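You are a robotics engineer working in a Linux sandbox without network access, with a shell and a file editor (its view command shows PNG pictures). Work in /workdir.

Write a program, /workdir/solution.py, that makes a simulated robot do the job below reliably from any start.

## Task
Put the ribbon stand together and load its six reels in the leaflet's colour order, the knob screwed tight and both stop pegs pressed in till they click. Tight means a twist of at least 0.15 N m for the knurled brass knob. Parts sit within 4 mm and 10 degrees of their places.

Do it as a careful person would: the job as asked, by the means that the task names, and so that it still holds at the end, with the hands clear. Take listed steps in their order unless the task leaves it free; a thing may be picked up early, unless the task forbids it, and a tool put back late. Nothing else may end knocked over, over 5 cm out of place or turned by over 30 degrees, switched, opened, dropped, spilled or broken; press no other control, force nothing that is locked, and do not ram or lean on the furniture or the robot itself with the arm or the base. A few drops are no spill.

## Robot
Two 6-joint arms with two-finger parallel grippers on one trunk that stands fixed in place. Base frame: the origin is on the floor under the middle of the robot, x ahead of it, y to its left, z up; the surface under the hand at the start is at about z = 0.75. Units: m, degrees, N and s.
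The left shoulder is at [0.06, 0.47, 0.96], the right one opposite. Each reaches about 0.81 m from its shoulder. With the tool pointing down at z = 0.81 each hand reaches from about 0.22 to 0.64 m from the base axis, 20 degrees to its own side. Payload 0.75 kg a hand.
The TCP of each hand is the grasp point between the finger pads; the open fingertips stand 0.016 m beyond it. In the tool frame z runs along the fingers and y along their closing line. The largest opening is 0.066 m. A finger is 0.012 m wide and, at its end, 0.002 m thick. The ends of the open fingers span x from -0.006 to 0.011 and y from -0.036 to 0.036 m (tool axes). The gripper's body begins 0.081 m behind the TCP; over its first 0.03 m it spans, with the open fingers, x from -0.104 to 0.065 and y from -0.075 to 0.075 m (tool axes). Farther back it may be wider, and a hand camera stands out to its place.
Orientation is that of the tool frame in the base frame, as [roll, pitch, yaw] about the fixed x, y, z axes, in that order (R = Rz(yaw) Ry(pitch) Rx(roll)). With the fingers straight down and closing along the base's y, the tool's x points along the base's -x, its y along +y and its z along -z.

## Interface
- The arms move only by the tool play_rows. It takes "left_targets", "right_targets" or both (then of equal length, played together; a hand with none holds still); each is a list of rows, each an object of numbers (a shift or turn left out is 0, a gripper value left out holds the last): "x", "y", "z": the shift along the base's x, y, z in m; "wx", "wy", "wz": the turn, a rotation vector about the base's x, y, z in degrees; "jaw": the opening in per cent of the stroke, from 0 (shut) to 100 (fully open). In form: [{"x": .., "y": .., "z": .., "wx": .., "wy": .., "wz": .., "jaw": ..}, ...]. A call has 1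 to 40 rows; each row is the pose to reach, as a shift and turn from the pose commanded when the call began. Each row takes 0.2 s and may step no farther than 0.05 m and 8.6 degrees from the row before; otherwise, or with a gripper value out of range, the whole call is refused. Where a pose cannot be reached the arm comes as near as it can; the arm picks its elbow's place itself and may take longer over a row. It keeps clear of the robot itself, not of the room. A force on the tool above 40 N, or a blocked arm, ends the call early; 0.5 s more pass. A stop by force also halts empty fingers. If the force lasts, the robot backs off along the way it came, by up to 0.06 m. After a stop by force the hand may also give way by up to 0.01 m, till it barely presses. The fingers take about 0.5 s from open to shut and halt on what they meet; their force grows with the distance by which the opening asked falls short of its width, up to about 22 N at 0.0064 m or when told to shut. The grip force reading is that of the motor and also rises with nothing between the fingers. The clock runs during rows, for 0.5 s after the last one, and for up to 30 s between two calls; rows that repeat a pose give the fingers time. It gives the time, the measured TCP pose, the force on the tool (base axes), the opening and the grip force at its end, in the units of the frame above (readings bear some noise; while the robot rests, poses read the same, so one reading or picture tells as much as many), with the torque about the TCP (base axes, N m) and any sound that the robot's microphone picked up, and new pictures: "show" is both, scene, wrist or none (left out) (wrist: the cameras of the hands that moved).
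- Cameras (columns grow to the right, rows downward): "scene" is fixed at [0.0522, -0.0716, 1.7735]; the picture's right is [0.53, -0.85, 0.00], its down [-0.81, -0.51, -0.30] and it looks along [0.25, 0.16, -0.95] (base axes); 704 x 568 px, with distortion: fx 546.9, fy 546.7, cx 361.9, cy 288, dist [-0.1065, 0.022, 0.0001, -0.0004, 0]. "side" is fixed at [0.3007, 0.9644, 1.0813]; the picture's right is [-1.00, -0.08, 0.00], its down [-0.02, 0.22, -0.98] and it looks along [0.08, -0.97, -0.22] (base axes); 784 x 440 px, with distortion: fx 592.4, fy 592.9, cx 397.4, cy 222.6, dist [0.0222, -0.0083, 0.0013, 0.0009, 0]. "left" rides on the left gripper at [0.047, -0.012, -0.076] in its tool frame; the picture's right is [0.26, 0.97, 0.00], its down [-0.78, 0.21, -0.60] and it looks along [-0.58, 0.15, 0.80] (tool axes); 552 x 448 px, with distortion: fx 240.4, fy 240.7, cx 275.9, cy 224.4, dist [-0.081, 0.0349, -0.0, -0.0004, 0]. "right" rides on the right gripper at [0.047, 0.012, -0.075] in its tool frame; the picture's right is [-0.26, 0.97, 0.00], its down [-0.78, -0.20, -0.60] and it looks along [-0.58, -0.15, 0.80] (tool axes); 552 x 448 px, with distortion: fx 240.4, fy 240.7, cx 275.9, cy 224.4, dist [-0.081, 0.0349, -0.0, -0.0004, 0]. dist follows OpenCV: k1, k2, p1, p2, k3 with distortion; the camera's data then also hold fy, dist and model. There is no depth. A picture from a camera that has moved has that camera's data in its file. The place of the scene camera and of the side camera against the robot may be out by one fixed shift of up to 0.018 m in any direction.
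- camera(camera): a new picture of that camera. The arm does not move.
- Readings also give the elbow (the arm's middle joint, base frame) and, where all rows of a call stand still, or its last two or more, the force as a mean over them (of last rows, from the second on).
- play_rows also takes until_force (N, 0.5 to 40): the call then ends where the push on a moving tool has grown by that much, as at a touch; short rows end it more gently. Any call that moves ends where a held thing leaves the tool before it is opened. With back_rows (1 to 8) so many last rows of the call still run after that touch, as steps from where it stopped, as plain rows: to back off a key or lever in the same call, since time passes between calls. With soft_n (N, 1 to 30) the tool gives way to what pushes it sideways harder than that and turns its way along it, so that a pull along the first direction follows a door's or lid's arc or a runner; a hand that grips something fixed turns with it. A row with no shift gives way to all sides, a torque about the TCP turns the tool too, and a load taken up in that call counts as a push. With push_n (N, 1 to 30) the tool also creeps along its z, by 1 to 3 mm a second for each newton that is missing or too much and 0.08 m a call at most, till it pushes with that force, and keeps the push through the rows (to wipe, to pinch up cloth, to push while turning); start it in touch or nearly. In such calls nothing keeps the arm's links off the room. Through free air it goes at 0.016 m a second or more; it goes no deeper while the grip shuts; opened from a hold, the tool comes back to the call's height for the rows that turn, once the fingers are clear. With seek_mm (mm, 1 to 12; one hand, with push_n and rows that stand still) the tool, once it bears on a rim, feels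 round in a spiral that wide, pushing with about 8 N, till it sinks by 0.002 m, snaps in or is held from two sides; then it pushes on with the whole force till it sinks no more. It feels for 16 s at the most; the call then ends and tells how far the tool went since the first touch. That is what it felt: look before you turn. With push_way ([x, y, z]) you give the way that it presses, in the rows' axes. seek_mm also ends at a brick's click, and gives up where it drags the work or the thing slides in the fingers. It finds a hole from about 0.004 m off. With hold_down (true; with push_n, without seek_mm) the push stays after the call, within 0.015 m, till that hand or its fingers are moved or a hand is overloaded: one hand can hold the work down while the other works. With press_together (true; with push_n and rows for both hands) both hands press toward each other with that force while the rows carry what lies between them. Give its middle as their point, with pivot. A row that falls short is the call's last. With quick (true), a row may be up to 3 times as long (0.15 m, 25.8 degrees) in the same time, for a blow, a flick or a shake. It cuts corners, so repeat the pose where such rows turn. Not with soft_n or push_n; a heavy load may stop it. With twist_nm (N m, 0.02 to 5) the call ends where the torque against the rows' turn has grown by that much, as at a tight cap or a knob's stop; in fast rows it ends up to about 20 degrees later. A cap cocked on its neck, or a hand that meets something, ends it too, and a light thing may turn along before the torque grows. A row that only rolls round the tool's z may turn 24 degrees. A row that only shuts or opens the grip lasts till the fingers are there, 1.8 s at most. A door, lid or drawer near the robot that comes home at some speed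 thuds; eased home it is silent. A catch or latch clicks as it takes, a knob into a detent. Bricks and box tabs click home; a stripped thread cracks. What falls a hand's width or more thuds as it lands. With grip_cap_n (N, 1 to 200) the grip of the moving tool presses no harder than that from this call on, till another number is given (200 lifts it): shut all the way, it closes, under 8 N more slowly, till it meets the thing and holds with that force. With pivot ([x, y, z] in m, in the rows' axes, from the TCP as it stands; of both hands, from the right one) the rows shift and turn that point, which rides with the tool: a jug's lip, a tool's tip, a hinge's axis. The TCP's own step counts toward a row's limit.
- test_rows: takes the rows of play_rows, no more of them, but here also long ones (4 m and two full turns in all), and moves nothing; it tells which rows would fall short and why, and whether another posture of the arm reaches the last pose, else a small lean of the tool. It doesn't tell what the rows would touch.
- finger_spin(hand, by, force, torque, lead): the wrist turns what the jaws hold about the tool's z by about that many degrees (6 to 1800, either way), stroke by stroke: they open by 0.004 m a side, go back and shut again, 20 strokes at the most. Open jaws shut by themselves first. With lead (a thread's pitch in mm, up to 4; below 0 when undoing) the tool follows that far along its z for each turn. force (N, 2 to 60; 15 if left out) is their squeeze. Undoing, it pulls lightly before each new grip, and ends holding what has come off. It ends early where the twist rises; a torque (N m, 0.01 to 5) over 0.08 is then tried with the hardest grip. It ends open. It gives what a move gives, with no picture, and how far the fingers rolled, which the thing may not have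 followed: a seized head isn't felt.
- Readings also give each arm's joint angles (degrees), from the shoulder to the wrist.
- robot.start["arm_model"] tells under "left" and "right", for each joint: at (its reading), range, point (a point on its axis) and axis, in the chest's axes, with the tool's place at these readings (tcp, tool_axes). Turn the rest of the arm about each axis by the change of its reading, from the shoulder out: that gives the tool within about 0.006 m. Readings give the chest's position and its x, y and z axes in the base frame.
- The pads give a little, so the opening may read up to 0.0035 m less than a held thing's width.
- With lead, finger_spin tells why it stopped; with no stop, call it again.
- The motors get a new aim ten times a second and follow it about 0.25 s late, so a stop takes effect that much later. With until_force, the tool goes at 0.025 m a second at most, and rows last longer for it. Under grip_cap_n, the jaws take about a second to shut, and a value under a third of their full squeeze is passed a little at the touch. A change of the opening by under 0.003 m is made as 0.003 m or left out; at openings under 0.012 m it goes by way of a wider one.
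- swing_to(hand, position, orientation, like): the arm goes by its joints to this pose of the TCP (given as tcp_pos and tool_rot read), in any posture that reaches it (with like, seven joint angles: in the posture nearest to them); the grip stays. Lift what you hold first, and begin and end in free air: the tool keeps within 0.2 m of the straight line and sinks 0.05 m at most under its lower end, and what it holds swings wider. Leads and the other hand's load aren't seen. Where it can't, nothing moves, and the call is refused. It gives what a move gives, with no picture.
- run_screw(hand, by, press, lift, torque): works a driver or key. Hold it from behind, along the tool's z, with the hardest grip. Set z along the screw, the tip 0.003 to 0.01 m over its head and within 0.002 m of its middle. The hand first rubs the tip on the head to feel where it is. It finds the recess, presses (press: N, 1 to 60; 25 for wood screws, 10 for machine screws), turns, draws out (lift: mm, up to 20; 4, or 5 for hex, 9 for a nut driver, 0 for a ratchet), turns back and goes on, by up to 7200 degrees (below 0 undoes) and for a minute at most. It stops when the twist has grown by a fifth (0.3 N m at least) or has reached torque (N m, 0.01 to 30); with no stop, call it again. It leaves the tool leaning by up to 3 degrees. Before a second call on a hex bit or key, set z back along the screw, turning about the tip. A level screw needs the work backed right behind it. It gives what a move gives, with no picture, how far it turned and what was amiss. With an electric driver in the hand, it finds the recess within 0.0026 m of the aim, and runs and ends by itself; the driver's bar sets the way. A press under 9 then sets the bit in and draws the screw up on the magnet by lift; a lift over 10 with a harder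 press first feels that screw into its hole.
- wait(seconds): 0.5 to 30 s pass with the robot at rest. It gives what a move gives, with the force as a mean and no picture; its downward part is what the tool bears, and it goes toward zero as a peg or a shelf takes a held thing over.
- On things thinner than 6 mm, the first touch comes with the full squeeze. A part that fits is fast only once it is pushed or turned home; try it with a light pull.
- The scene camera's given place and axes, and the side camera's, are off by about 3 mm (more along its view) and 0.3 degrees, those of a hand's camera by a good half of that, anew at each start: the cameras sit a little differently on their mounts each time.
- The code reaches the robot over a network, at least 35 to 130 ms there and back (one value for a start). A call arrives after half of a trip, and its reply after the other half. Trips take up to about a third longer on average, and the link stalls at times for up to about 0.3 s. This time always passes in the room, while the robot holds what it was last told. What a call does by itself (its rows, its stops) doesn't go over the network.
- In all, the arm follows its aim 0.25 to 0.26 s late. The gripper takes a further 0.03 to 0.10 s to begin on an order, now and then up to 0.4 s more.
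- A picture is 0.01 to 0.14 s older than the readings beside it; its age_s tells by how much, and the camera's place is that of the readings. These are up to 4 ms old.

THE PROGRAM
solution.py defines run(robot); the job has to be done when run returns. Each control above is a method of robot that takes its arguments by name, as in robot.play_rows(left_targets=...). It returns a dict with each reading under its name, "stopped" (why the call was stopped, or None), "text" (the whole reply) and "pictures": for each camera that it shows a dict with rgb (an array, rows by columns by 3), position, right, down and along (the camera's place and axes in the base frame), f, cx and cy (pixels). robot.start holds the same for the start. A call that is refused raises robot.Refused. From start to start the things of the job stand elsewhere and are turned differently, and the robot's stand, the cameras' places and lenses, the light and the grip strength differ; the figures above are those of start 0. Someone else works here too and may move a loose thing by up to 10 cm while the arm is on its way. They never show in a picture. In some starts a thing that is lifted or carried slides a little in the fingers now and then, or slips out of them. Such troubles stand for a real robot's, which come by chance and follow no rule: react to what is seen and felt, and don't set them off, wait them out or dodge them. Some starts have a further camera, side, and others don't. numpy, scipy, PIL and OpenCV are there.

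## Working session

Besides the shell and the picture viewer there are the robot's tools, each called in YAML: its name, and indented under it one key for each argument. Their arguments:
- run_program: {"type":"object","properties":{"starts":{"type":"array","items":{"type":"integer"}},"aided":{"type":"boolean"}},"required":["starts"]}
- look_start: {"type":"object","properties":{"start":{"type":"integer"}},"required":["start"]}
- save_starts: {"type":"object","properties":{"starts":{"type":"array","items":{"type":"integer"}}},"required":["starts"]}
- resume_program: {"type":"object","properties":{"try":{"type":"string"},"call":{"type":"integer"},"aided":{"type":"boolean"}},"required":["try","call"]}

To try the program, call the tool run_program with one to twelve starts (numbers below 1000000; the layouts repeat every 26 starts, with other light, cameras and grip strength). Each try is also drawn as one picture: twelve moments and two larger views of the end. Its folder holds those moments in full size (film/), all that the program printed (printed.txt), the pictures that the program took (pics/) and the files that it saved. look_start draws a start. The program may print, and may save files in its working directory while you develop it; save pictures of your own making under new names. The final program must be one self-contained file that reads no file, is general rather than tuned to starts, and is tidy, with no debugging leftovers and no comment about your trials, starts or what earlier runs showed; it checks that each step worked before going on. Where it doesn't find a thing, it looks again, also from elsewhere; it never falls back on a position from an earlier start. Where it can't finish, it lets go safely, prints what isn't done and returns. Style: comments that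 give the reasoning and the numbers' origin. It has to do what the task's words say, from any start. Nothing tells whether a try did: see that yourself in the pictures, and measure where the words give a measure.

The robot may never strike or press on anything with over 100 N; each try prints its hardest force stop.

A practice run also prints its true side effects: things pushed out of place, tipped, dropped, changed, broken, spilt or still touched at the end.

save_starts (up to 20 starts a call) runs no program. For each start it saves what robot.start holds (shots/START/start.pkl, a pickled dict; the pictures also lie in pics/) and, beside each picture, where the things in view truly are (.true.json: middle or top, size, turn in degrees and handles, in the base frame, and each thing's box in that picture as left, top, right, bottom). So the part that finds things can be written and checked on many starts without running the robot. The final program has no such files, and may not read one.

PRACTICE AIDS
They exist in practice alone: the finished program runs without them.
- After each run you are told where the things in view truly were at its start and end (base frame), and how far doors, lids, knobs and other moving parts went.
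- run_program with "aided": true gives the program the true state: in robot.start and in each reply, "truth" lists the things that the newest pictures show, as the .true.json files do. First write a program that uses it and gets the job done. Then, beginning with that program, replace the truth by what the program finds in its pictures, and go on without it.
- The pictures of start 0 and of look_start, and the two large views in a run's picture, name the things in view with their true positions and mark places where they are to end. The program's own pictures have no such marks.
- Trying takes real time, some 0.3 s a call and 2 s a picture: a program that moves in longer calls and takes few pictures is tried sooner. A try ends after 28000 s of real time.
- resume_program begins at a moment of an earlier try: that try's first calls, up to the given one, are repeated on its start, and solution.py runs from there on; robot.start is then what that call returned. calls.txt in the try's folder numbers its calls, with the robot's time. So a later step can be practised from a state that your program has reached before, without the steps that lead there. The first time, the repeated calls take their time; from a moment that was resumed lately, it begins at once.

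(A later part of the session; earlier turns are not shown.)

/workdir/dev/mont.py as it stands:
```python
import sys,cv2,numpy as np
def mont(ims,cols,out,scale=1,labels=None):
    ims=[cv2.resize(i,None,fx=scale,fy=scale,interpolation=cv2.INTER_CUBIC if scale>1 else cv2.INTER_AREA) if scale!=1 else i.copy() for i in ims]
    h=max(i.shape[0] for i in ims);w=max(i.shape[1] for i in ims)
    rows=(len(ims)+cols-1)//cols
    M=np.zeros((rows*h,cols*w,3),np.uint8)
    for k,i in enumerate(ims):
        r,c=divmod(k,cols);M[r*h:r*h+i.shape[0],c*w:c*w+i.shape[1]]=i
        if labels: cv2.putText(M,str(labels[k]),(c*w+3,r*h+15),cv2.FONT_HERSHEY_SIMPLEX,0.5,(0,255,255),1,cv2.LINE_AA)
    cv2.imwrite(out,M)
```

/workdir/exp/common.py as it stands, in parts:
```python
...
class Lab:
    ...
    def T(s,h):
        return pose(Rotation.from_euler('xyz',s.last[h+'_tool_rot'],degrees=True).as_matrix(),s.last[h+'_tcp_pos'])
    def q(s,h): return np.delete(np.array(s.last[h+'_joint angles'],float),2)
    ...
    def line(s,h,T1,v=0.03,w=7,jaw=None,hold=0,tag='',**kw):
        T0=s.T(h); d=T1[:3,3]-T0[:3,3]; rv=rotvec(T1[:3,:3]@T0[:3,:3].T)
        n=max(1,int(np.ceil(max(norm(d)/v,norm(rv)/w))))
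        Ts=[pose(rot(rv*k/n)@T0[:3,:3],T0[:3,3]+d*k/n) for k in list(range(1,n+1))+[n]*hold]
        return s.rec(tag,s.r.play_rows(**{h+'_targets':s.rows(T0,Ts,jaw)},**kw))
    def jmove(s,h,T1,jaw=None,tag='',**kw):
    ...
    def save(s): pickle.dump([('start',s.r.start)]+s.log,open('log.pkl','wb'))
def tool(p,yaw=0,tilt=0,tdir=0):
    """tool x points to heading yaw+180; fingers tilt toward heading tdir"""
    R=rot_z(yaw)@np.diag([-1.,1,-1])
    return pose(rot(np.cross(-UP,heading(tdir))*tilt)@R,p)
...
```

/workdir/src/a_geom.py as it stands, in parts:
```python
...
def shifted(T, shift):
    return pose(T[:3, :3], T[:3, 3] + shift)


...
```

run_program:
  starts: [0]
  aided: true

```text
start 0: the program ran to its end; ended at 90 s after 64 calls; force stops 0; side effects: none; picture: runs/004_start0/film.png
truly, at the start (base frame, m): ribbon stand base middle [0.495, 0.116, 0.82], turned 77.0 degrees; cross bar middle [0.269, 0.06, 0.758], turned -83.0 degrees; purple ribbon reel middle [0.266, 0.238, 0.762], turned 24.0 degrees; blue ribbon reel middle [0.328, 0.352, 0.762], turned -144.0 degrees; green ribbon reel middle [0.439, -0.048, 0.762], turned 98.0 degrees; yellow ribbon reel middle [0.426, 0.286, 0.762], turned 48.0 degrees; pink ribbon reel middle [0.285, -0.155, 0.762], turned -135.0 degrees; red ribbon reel middle [0.614, -0.18, 0.762], turned -173.0 degrees; knurled brass knob middle [0.338, -0.075, 0.758], turned 79.0 degrees; stop peg middle [0.378, 0.145, 0.756], turned -35.0 degrees; stop peg middle [0.427, -0.214, 0.756], turned 11.0 degrees; peg block middle [0.35, 0.025, 0.758], turned -90.0 degrees; spacer strip middle [0.37, -0.35, 0.754], turned -88.0 degrees; spacer strip middle [0.37, -0.403, 0.754], turned -91.0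 degrees; ribbon stand leaflet middle [0.707, 0.097, 0.883], turned -91.0 degrees; purple album page middle [0.545, -0.34, 0.77], turned -89.0 degrees
truly, at the end (base frame, m): ribbon stand base middle [0.495, 0.116, 0.82], turned 77.0 degrees; cross bar middle [0.269, 0.06, 0.758], turned -83.0 degrees; purple ribbon reel middle [0.266, 0.238, 0.762], turned 24.0 degrees; blue ribbon reel middle [0.328, 0.352, 0.762], turned -144.0 degrees; green ribbon reel middle [0.439, -0.048, 0.762], turned 98.0 degrees; yellow ribbon reel middle [0.426, 0.286, 0.762], turned 48.0 degrees; pink ribbon reel middle [0.285, -0.155, 0.762], turned -135.0 degrees; red ribbon reel middle [0.614, -0.18, 0.762], turned -173.0 degrees; knurled brass knob middle [0.338, -0.075, 0.758], turned 79.0 degrees; stop peg middle [0.378, 0.145, 0.756], turned -35.0 degrees; stop peg middle [0.427, -0.214, 0.756], turned 11.0 degrees; ribbon stand leaflet middle [0.707, 0.097, 0.883], turned -91.0 degrees; peg block middle [0.35, 0.025, 0.758], turned -90.0 degrees; album back board middle [0.37, -0.65, 0.788], turned -90.0 degrees; spacer strip middle [0.37, -0.509, 0.754], turned -92.0 degrees
3] [39.3 42.  48.7 -0.7 89.2 39. ] [15.7, -13.0, 2.0]
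1 1 [-0.7  1.5  0.1] [39.2 41.6 49.4 -0.7 88.9 38.9] [15.4, -13.5, 2.0]
1 -1 [0.1 0.1 0.1] [39.2 41.6 49.4 -0.7 88.9 38.9] [-1.9, 1.2, -3.8]
1 -1 [ 0.9 -0.7  2.2] [39.2 41.6 49.  -0.7 89.1 38.9] [-3.6, 3.7, -4.8]
1 -1 [ 0.5 -0.3  1.4] [39.2 41.6 48.7 -0.7 89.1 39. ] [-5.7, 4.3, -4.7]
1 -1 [ 0.6 -1.8  4.1] [39.3 41.6 47.9 -0.7 89.5 39.1] [-7.2, 6.2, -4.7]
1 -1 [-0.4 -1.6  1.3] [39.4 41.6 47.6 -0.7 89.6 39.2] [-8.4, 8.3, -4.5]
1 -1 [-0.4 -1.2  1.8] [39.6 41.6 47.3 -0.7 89.7 39.3] [-9.5, 9.3, -4.4]
1 -1 [ 0.6 -1.   2.8] [39.6 41.6 46.7 -0.7 90.  39.4] [-10.7, 8.2, -4.8]
1 -1 [-1.2 -2.4  1.6] [39.9 41.7 46.4 -0.7 90.2 39.6] [-11.5, 10.1, -4.6]
2 1 [-0.2  0.1  0.7] [39.9 41.7 46.2 -0.7 90.3 39.6] [-12.3, 10.3, -4.2]
2 1 [ 0.  -0.2  2.9] [39.9 41.7 45.6 -0.7 90.9 39.6] [-12.1, 9.2, -5.4]
2 1 [ 0.5 -0.4  3.3] [39.9 41.8 44.9 -0.7 91.4 39.6] [-12.8, 11.9, -4.6]
2 1 [-0.3  0.2  0.7] [39.9 41.8 44.7 -0.7 91.6 39.6] [-12.6, 10.6, -4.3]
2 1 [ 0.8 -0.4  2.5] [39.9 41.8 44.2 -0.7 91.9 39.6] [-10.4, 8.7, -3.2]
2 1 [-0.3  0.   1.5] [39.9 41.8 43.8 -0.7 92.2 39.6] [-14.1, 11.5, -5.9]
2 -1 [0.  0.  0.1] [39.9 41.8 43.8 -0.7 92.3 39.6] [-7.6, 7.9, -2.9]
2 -1 [ 0.2 -0.3 -0.1] [39.9 41.8 43.8 -0.7 92.1 39.6] [-0.6, 0.4, 2.7]
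2 -1 [ 0.5 -0.3 -0.1] [39.9 41.8 43.9 -0.7 91.9 39.6] [3.4, -2.5, 3.2]
2 -1 [ 0.  -0.2 -1.8] [39.9 41.8 44.2 -0.7 91.5 39.6] [4.9, -2.6, 4.9]
2 -1 [ 0.2  0.  -1.1] [39.9 41.8 44.4 -0.7 91.3 39.6] [4.5, -3.1, 4.0]
2 -1 [-0.4  0.1 -2.9] [39.9 41.8 45.  -0.7 91.  39.6] [3.0, -3.4, 3.2]
2 -1 [ 0.4 -0.1 -1.7] [39.9 41.8 45.3 -0.7 90.6 39.6] [4.7, -3.8, 4.5]
2 -1 [ 0.1  0.  -1.3] [39.9 41.8 45.6 -0.7 90.2 39.6] [4.5, -3.5, 3.8]
t: 89.7
left_tcp_pos: [0.485, 0.1177, 0.9561]
left_tool_rot: [-179.2, 2.2, 179.8]
left_ft_force: [0.9, -0.7, 2.8]
left_mean force: [1.99, -1.6, 2.92]
left_wrist_torque: [0.12, 0.14, 0.01]
left_grip_width: 0.0661
left_grasp_force: 0.1
left_joint angles: [39.9, 41.9, 0.0, 45.8, -0.7, 90.2, 39.6]
left_elbow: [0.2481, 0.3131, 1.144]
right_tcp_pos: [0.1496, -0.7201, 1.0534]
right_tool_rot: [178.9, -0.2, 120.0]
right_ft_force: [-0.5, -0.5, 0.7]
right_mean force: [0.19, -0.64, -0.01]
right_wrist_torque: [-0.03, 0.01, -0.01]
right_grip_width: 0.0661
right_grasp_force: 0.0
right_joint angles: [-71.1, -17.4, 0.0, 109.5, 1.0, 88.3, -11.1]
right_elbow: [0.049, -0.439, 1.264]
chest position: [0.0001, -0.0003, 0.9599]
chest axes: [[1.0, 0.0, 0.0], [0.0, 1.0, 0.0], [0.0, 0.0, 1.0]]
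98.16636729240417
```

```bash
cd /workdir; ls runs/004_start0 runs/004_start0/pics | head -70 | tr '\n' ' '; grep -v "^right_\|^chest" runs/004_start0/printed.txt | cut -c1-220 | head -75; head -8 runs/004_start0/calls.txt | cut -c1-200
```

```text
runs/004_start0: calls.txt film film.png log.pkl pics printed.txt solution.py  runs/004_start0/pics: 000_left.json 000_left.png 000_right.json 000_right.png 000_scene.json 000_scene.png 000_side.json 000_side.png 007_scene.json 007_scene.png 009_left.json 009_left.png 011_side.json 011_side.png 012_left.json 012_left.png 013_left.json 013_left.png 014_left.json 014_left.png 017_left.json 017_left.png 020_left.json 020_left.png 022_left.json 022_left.png 023_side.json 023_side.png 026_left.json 026_left.png 028_left.json 028_left.png /workdir/runs/004_start0 True
dict_keys(['stopped', 'text', 'taken', 'truth', 'pictures'])
taken
0 err [-4.   1.   1.6] [ 0.6024 -0.3963  0.7021] [35.1 22.8 69.6 -0.7 87.7 35.8] [-10.0, 6.1, -3.8] 17.8 18.700008630752563
t: 17.8
left_tcp_pos: [0.446, 0.201, 1.0016]
left_tool_rot: [179.4, 0.4, -179.3]
left_ft_force: [-10.0, 6.1, -3.8]
left_wrist_torque: [0.02, -0.02, 0.0]
left_grip_width: 0.0661
left_grasp_force: 0.0
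left_joint angles: [35.1, 22.8, 0.0, 69.6, -0.7, 87.7, 35.8]
left_elbow: [0.2002, 0.3721, 1.2139]
left joints allow a turn about the tool's z of: [210.0, -140.0]
1 err [-1.2  0.6 -1.4] [ 0.3995 -0.3007 -0.199 ] [39.4 45.  39.5 -0.5 95.5 39.1] [-14.0, 12.0, -4.5] 19.0 21.90372633934021
2 err [ 1.  -4.6  1. ] [-0.1023  1.2998  0.1989] [ 39.1  47.6  40.    0.9  93.3 -50.7] [-8.5, 6.2, -0.4] 22.0 26.400402545928955
3 err [ -1.    1.5 -15.3] [ 0.9348  2.1944 -0.1227] [  38.9   47.4   43.6    0.6   91.3 -131.3] [13.2, -10.7, 2.7] 25.0 29.85661506652832
4 err [ 0.2 -0.2 -1.5] [ 1.0157  4.2081 -0.4186] [ 38.5  50.5  35.2   1.9  98.2 108.2] [15.9, -11.9, 3.3] 32.4 36.92155051231384
5 err [ 4.  -2.   4.9] [ 1.5961  4.0592 -1.0022] [ 17.9  22.5  94.3  49.3  62.5 -95.1] [10.1, -3.8, -2.1] 39.2 43.83512473106384
6 err [-6.1  1.7 14.1] [-0.0509 -0.7932  0.3606] [   1.6   38.9   91.1   69.7   82.9 -131. ] [-10.0, 0.0, 1.4] 40.8 46.7385835647583
t: 40.8
left_tcp_pos: [0.4939, 0.2717, 0.8941]
left_tool_rot: [177.7, 69.9, 78.2]
left_ft_force: [-10.0, 0.0, 1.4]
left_wrist_torque: [0.18, -0.07, 0.08]
left_grip_width: 0.0661
left_grasp_force: 0.0
left_joint angles: [1.6, 38.9, 0.0, 91.1, 69.7, 82.9, -131.0]
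left_elbow: [0.2951, 0.4628, 1.156]
left joints allow a turn about the tool's z of: [40.0, -300.0]
7 err [ -1.4   2.1 -17.7] [ 0.7147  2.0276 -1.0303] [ 3.5 38.3 87.5 60.4 79.1 57.1] [-1.9, 1.1, -4.2] 46.7 54.82920718193054
0 1 [ 1.4 -1.1 -0.3] [39.1 42.4 44.3 -0.7 91.6 38.9] [-13.4, 11.7, -4.0]
0 1 [ 1.1 -1.1 -0.6] [39.1 42.7 43.8 -0.7 91.6 38.9] [-14.3, 12.5, -4.3]
0 1 [ 1.1 -1.  -0.5] [39.1 43.2 43.  -0.7 91.9 38.9] [-14.5, 11.6, -4.8]
0 1 [ 1.5 -1.  -0.1] [39.1 43.6 42.2 -0.7 92.2 38.9] [-16.0, 12.3, -5.0]
0 1 [ 0.9 -0.7 -0.1] [39.1 44.2 41.1 -0.7 92.7 38.9] [-14.8, 12.2, -4.4]
0 1 [ 0.9 -0.6  0.7] [39.1 44.6 40.3 -0.7 93.2 38.8] [-14.9, 12.0, -4.8]
0 -1 [0.1 0.1 0. ] [39.1 44.6 40.3 -0.7 93.2 38.8] [-4.8, 4.1, -0.7]
0 -1 [-1.   0.8 -3.2] [39.1 44.5 41.  -0.7 92.8 38.8] [7.9, -5.9, 4.9]
0 -1 [-1.2  0.8 -6.6] [39.1 44.5 42.4 -0.7 92.  38.8] [11.5, -8.6, 3.3]
0 -1 [-1.   0.7 -4.5] [39.1 44.4 43.4 -0.7 91.6 38.9] [14.1, -10.9, 3.1]
0 -1 [-1.6  0.6 -3.4] [39.2 44.4 44.1 -0.7 91.2 39. ] [16.9, -13.1, 1.8]
0 -1 [-1.8 -0.8 -2.5] [39.4 44.3 44.7 -0.7 90.9 39.2] [16.9, -12.9, 2.9]
0 -1 [-1.3  0.5  0.5] [39.4 43.8 45.5 -0.7 90.6 39.2] [16.5, -13.4, 2.5]
0 -1 [-1.2 -0.3 -0.3] [39.5 43.5 46.  -0.7 90.4 39.3] [16.0, -13.4, 3.6]
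1 1 [-0.7  0.6  1. ] [39.5 43.2 46.5 -0.7 90.2 39.3] [16.6, -12.6, 2.1]
1 1 [-1.4  1.  -0.7] [39.5 42.7 47.6 -0.7 89.7 39.3] [15.0, -13.5, 3.4]
1 1 [-0.1  0.1  0.3] [39.5 42.6 47.6 -0.7 89.7 39.3] [13.5, -11.9, 1.5]
1 1 [ 0.1  1.5 -0.1] [39.4 42.4 48.1 -0.7 89.5 39.1] [16.2, -13.7, 2.0]
1 1 [0.  1.8 0.3] [39.3 42.  48.7 -0.7 89.2 39. ] [15.7, -13.0, 2.0]
1 1 [-0.7  1.5  0.1] [39.2 41.6 49.4 -0.7 88.9 38.9] [15.4, -13.5, 2.0]
1 -1 [0.1 0.1 0.1] [39.2 41.6 49.4 -0.7 88.9 38.9] [-1.9, 1.2, -3.8]
1 -1 [ 0.9 -0.7  2.2] [39.2 41.6 49.  -0.7 89.1 38.9] [-3.6, 3.7, -4.8]
1 -1 [ 0.5 -0.3  1.4] [39.2 41.6 48.7 -0.7 89.1 39. ] [-5.7, 4.3, -4.7]
1 -1 [ 0.6 -1.8  4.1] [39.3 41.6 47.9 -0.7 89.5 39.1] [-7.2, 6.2, -4.7]
1 -1 [-0.4 -1.6  1.3] [39.4 41.6 47.6 -0.7 89.6 39.2] [-8.4, 8.3, -4.5]
1 -1 [-0.4 -1.2  1.8] [39.6 41.6 47.3 -0.7 89.7 39.3] [-9.5, 9.3, -4.4]
1 -1 [ 0.6 -1.   2.8] [39.6 41.6 46.7 -0.7 90.  39.4] [-10.7, 8.2, -4.8]
1 -1 [-1.2 -2.4  1.6] [39.9 41.7 46.4 -0.7 90.2 39.6] [-11.5, 10.1, -4.6]
2 1 [-0.2  0.1  0.7] [39.9 41.7 46.2 -0.7 90.3 39.6] [-12.3, 10.3, -4.2]
2 1 [ 0.  -0.2  2.9] [39.9 41.7 45.6 -0.7 90.9 39.6] [-12.1, 9.2, -5.4]
2 1 [ 0.5 -0.4  3.3] [39.9 41.8 44.9 -0.7 91.4 39.6] [-12.8, 11.9, -4.6]
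2 1 [-0.3  0.2  0.7] [39.9 41.8 44.7 -0.7 91.6 39.6] [-12.6, 10.6, -4.3]
2 1 [ 0.8 -0.4  2.5] [39.9 41.8 44.2 -0.7 91.9 39.6] [-10.4, 8.7, -3.2]
2 1 [-0.3  0.   1.5] [39.9 41.8 43.8 -0.7 92.2 39.6] [-14.1, 11.5, -5.9]
2 -1 [0.  0.  0.1] [39.9 41.8 43.8 -0.7 92.3 39.6] [-7.6, 7.9, -2.9]
2 -1 [ 0.2 -0.3 -0.1] [39.9 41.8 43.8 -0.7 92.1 39.6] [-0.6, 0.4, 2.7]
2 -1 [ 0.5 -0.3 -0.1] [39.9 41.8 43.9 -0.7 91.9 39.6] [3.4, -2.5, 3.2]
2 -1 [ 0.  -0.2 -1.8] [39.9 41.8 44.2 -0.7 91.5 39.6] [4.9, -2.6, 4.9]
2 -1 [ 0.2  0.  -1.1] [39.9 41.8 44.4 -0.7 91.3 39.6] [4.5, -3.1, 4.0]
2 -1 [-0.4  0.1 -2.9] [39.9 41.8 45.  -0.7 91.  39.6] [3.0, -3.4, 3.2]
2 -1 [ 0.4 -0.1 -1.7] [39.9 41.8 45.3 -0.7 90.6 39.6] [4.7, -3.8, 4.5]
2 -1 [ 0.1  0.  -1.3] [39.9 41.8 45.6 -0.7 90.2 39.6] [4.5, -3.5, 3.8]
t: 89.7
left_tcp_pos: [0.485, 0.1177, 0.9561]
1 4.6 s play_rows
2 5.6 s play_rows
3 10.2 s play_rows
4 11.9 s play_rows
5 12.0 s camera
6 16.6 s play_rows
7 17.8 s play_rows
8 17.9 s camera
```

```bash
cd /workdir; python3 -c "
import sys;sys.path.insert(0,'dev')
from mont import *
n=['009','012','013','014','017','020','022','026']
mont([cv2.imread(f'runs/004_start0/pics/{k}_left.png') for k in n],4,'v/a.png',0.88,n)
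a=cv2.imread('runs/004_start0/pics/011_side.png')[0:300,150:480];b=cv2.imread('runs/004_start0/pics/023_side.png')[50:350,100:430]
mont([a,b],2,'v/b.png',2.2)
"
```

```text
(no output)
```

View /workdir/v/a.png

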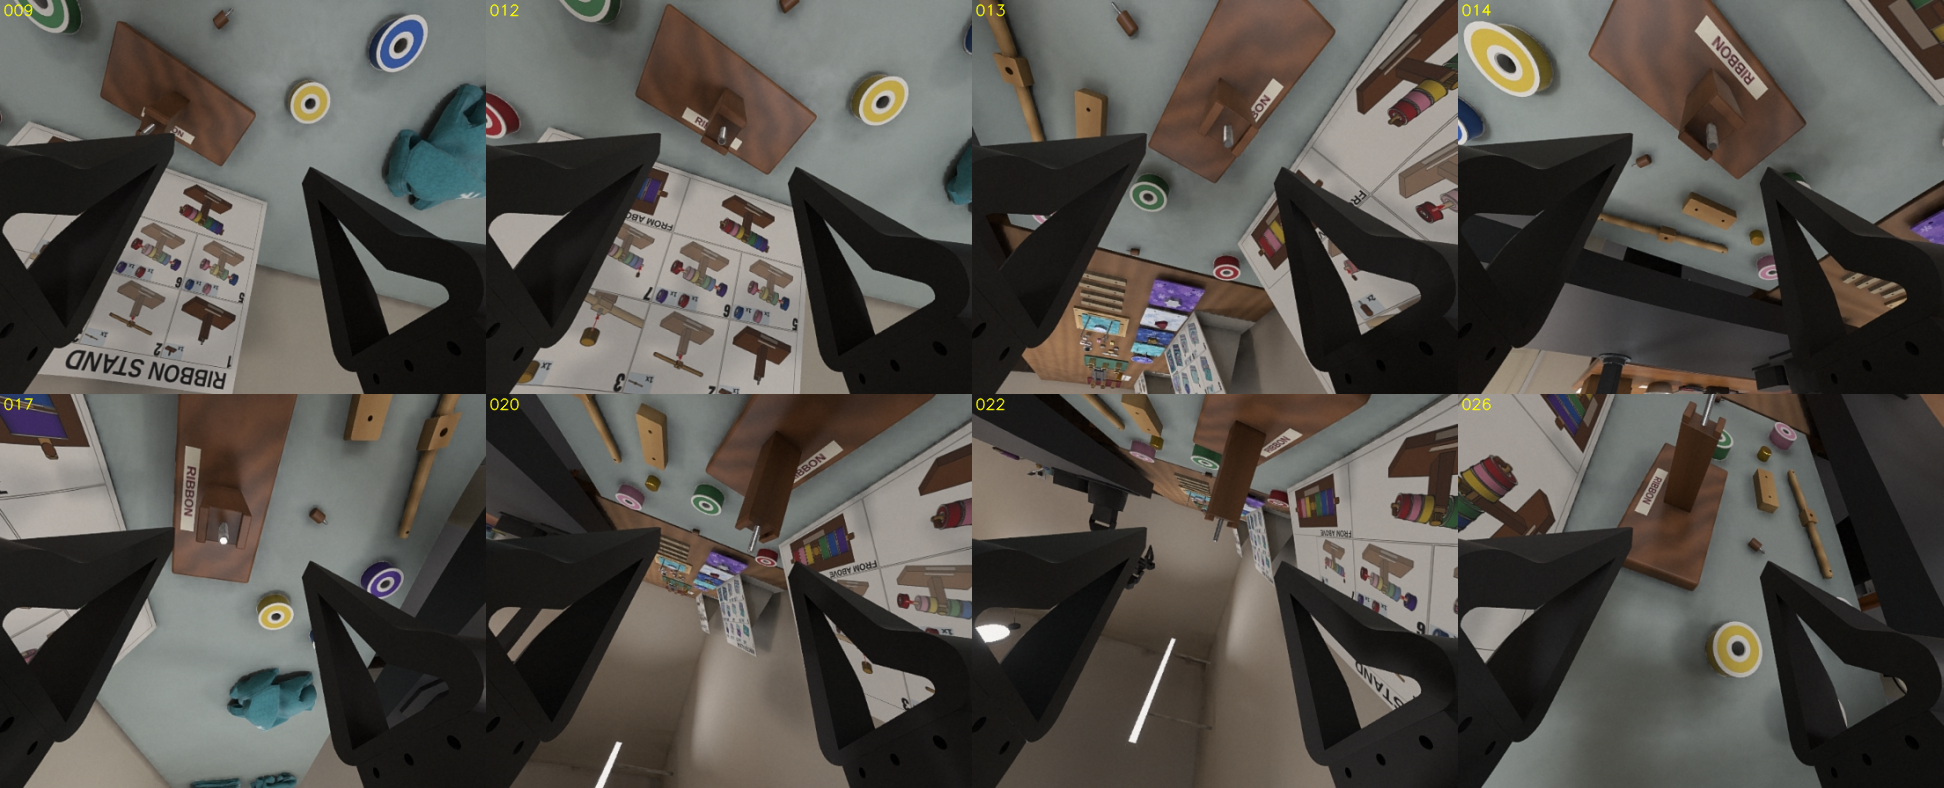

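View /workdir/v/b.png

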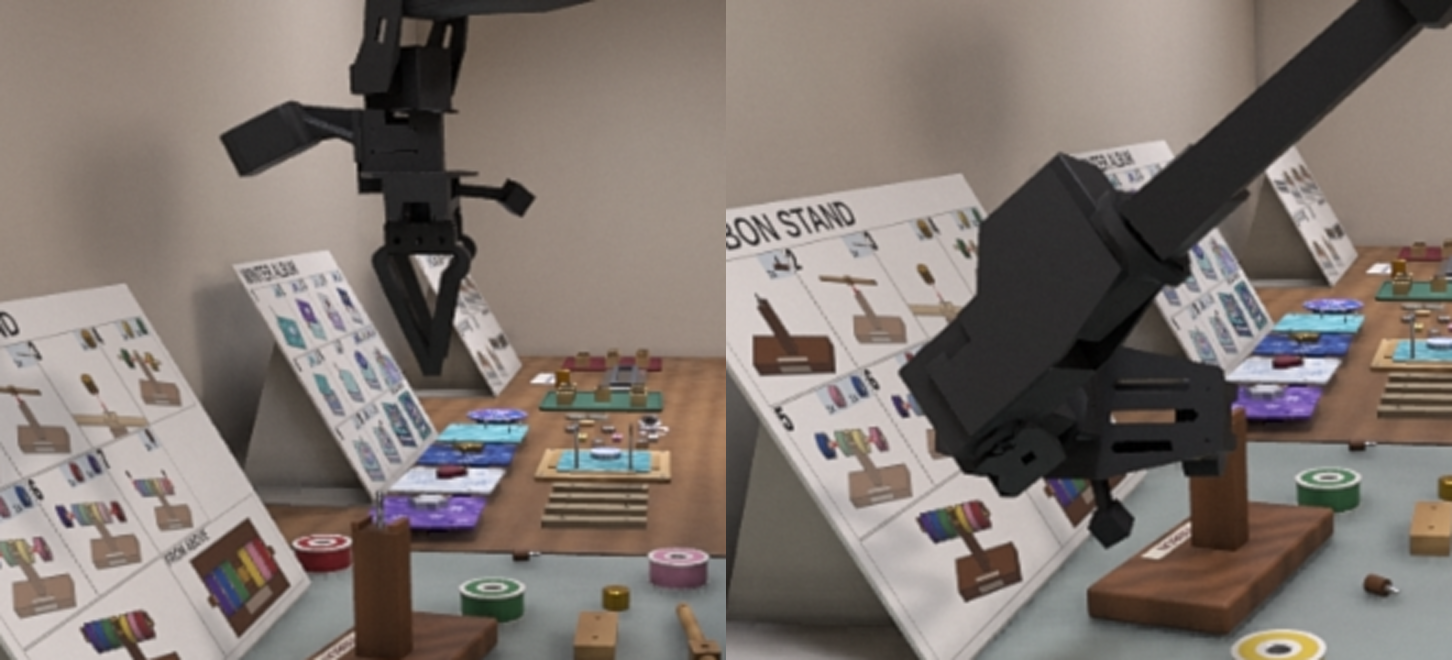

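```bash
cd /workdir; cat > exp/e2.py <<'E'
def run(robot):
    L=Lab(robot); t0=time.time()
    L.jmove('right',tool((0.25,-0.45,1.05),0),tag='park')
    h='left'
    def view(T,tag):
        r=L.jmove(h,T,tag=tag)
        if r is None: return
        r=L.line(h,T,tag=tag,hold=1,show='wrist')
        print(tag,'err',(L.T(h)[:3,3]-T[:3,3])*1000,L.q(h))
    def up(): L.line(h,shifted(L.T(h),(0,0,0.98-L.T(h)[2,3])))
    view(tool((0.49,0.116,0.925),-10),'stud'); view(tool((0.49,0.116,0.925),-100),'stud'); view(tool((0.495,0.13,0.91),-100,35,-100),'stud'); up()
    view(tool((0.29,0.06,0.90),0),'bar');view(tool((0.269,0.06,0.80),0),'bar'); view(tool((0.269,0.06,0.80),-90),'bar'); view(tool((0.26,0.16,0.80),-90),'barend');view(tool((0.26,0.16,0.79),0),'barend')
    view(tool((0.266,0.238,0.81),0),'reel');  view(tool((0.266,0.238,0.81),100,25,-80),'reel')
    view(tool((0.36,0.145,0.79),55),'peg');view(tool((0.37,0.15,0.79),-35),'peg')
    view(tool((0.33,0.03,0.80),0),'block')
    up(); L.jmove(h,tool((0.25,0.45,1.05),0),tag='park')
    h='right'
    view(tool((0.33,-0.1,0.95),0),'knob');view(tool((0.338,-0.075,0.79),0),'knob');view(tool((0.338,-0.075,0.79),90),'knob')
    view(tool((0.285,-0.155,0.81),0),'reel'); view(tool((0.427,-0.214,0.80),101),'peg'); view(tool((0.427,-0.214,0.785),11),'peg');up()
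    view(tool((0.52,-0.03,0.93),0,40,0),'leaflet')
    view(tool((0.56,0.0,0.90),0,45,20),'leaflet')
    L.save()
E
cat src/a_geom.py exp/common.py exp/e2.py > solution.py
```

```text
(no output)
```

run_program:
  starts: [0]
  aided: true

```text
start 0: the program ran to its end; ended at 82 s after 47 calls; force stops 0; side effects: none; picture: runs/005_start0/film.png
truly, at the start (base frame, m): ribbon stand base middle [0.495, 0.116, 0.82], turned 77.0 degrees; cross bar middle [0.269, 0.06, 0.758], turned -83.0 degrees; purple ribbon reel middle [0.266, 0.238, 0.762], turned 24.0 degrees; blue ribbon reel middle [0.328, 0.352, 0.762], turned -144.0 degrees; green ribbon reel middle [0.439, -0.048, 0.762], turned 98.0 degrees; yellow ribbon reel middle [0.426, 0.286, 0.762], turned 48.0 degrees; pink ribbon reel middle [0.285, -0.155, 0.762], turned -135.0 degrees; red ribbon reel middle [0.614, -0.18, 0.762], turned -173.0 degrees; knurled brass knob middle [0.338, -0.075, 0.758], turned 79.0 degrees; stop peg middle [0.378, 0.145, 0.756], turned -35.0 degrees; stop peg middle [0.427, -0.214, 0.756], turned 11.0 degrees; peg block middle [0.35, 0.025, 0.758], turned -90.0 degrees; spacer strip middle [0.37, -0.35, 0.754], turned -88.0 degrees; spacer strip middle [0.37, -0.403, 0.754], turned -91.0 degrees; ribbon stand leaflet middle [0.707, 0.097, 0.883], turned -91.0 degrees; purple album page middle [0.545, -0.34, 0.77], turned -89.0 degrees
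truly, at the end (base frame, m): ribbon stand base middle [0.495, 0.116, 0.82], turned 77.0 degrees; cross bar middle [0.269, 0.06, 0.758], turned -83.0 degrees; purple ribbon reel middle [0.27, 0.251, 0.762], turned 19.0 degrees; blue ribbon reel middle [0.328, 0.352, 0.762], turned -144.0 degrees; green ribbon reel middle [0.439, -0.048, 0.762], turned 98.0 degrees; yellow ribbon reel middle [0.426, 0.286, 0.762], turned 48.0 degrees; pink ribbon reel middle [0.285, -0.155, 0.762], turned -135.0 degrees; red ribbon reel middle [0.614, -0.18, 0.762], turned -173.0 degrees; knurled brass knob middle [0.338, -0.075, 0.758], turned 79.0 degrees; stop peg middle [0.378, 0.145, 0.756], turned -35.0 degrees; stop peg middle [0.427, -0.214, 0.756], turned 11.0 degrees; ribbon stand leaflet middle [0.707, 0.097, 0.883], turned -91.0 degrees; peg block middle [0.35, 0.025, 0.758], turned -90.0 degrees; purple album page middle [0.545, -0.34, 0.77], turned -89.0 degrees; teal t-shirt middle [0.413, 0.552, 0.772], its own corners (two of the hem, then the upper outer ends) [[0.361, 0.545, 0.755], [0.38, 0.553, 0.752], [0.45, 0.495, 0.751], [0.328, 0.63, 0.751]], the middle of its top edge [0.46, 0.596, 0.752], 23% lying open; spacer strip middle [0.37, -0.35, 0.754], turned -88.0 degrees
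stud err [ 0.9 -0.5  0.8] [39.4 46.5 43.1  0.2 90.5 29.3]
stud err [ 1.9  2.  -9.6] [ 39.2  47.3  43.5   0.1  90.2 -60.9]
stud err [-0.3 -0.7 -1.6] [ 26.5  35.7  73.3  37.8  64.8 -87.9]
bar err [-2.8  1.6  0.7] [60.9 26.6 83.2  0.  71.  60.8]
bar err [-0.4  5.1 -4.4] [62.8 34.  93.  -0.1 53.4 62.9]
bar err [ 0.9 -2.8  0.7] [ 62.9  34.5  90.7   0.2  55.  -27.6]
barend err [0.4 1.9 0.4] [ 57.2  20.9 116.   -0.5  43.1 -32.6]
barend err [ 1.8 -3.7  3.1] [ 57.4  22.3 115.5  -0.3  41.6  58. ]
reel err [-0.2  1.8 -0.9] [ 48.1  11.8 129.    0.3  39.3  47.9]
reel err [ 0.4 -1.4  1.9] [ 38.1   6.1 143.9  59.3  19.1  83.6]
peg err [ 0.1 -1.1 -0.8] [ 47.5  32.8  96.8  -0.4  50.7 102.4]
peg err [ 1.3 -1.1 -1.6] [45.8 33.4 95.7  0.2 51.  10.2]
block err [-0.5  0.8 -0.4] [58.6 43.4 74.  -0.3 62.8 59. ]
knob err [ 0.5  0.4 -0.9] [54.  21.8 81.3 -0.3 77.  54.1]
knob err [-1.3  0.1 -0.8] [54.9 38.6 85.5  0.3 55.8 54.8]
knob err [-1.1 -1.8 -3.1] [ 54.8  39.   85.2   0.2  56.4 -35.5]
reel err [ 0.  -0.3 -0.7] [ 54.7  22.3 111.   -0.5  46.9  55.6]
peg err [ 4.3 -0.5  2.6] [ 34.5  32.2  94.6   0.1  53.1 -67.1]
peg err [-0.1  0.8 -1.2] [35.1 34.1 95.5 -0.3 50.6 24.6]
leaflet err [1.5 2.1 0.3] [ 53.2  45.5  53.4 -37.2  59.7  66.3]
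leaflet err [-0.5 -0.2 -4. ] [ 48.8  49.8  53.6 -31.2  40.2  66.3]
```

```bash
cd /workdir; python3 -c "
import sys,glob;sys.path.insert(0,'dev')
from mont import *
f=sorted(glob.glob('runs/005_start0/pics/*_left.png')+glob.glob('runs/005_start0/pics/*_right.png'))[2:]
print([x[-13:] for x in f])
mont([cv2.imread(k)[0:280,90:470] for k in f[:19]],5,'v/a.png',1,[x.split('/')[-1] for x in f])
a=cv2.imread(f[-1]); mont([a[::-1,::-1]],1,'v/b.png',2)
"
```

```text
['/003_left.png', '/006_left.png', '/009_left.png', '/013_left.png', '/015_left.png', '/018_left.png', '/020_left.png', '/023_left.png', '/025_left.png', '/028_left.png', '/030_left.png', '/033_left.png', '/035_left.png', '041_right.png', '043_right.png', '046_right.png', '048_right.png', '051_right.png', '053_right.png', '057_right.png', '059_right.png']
```

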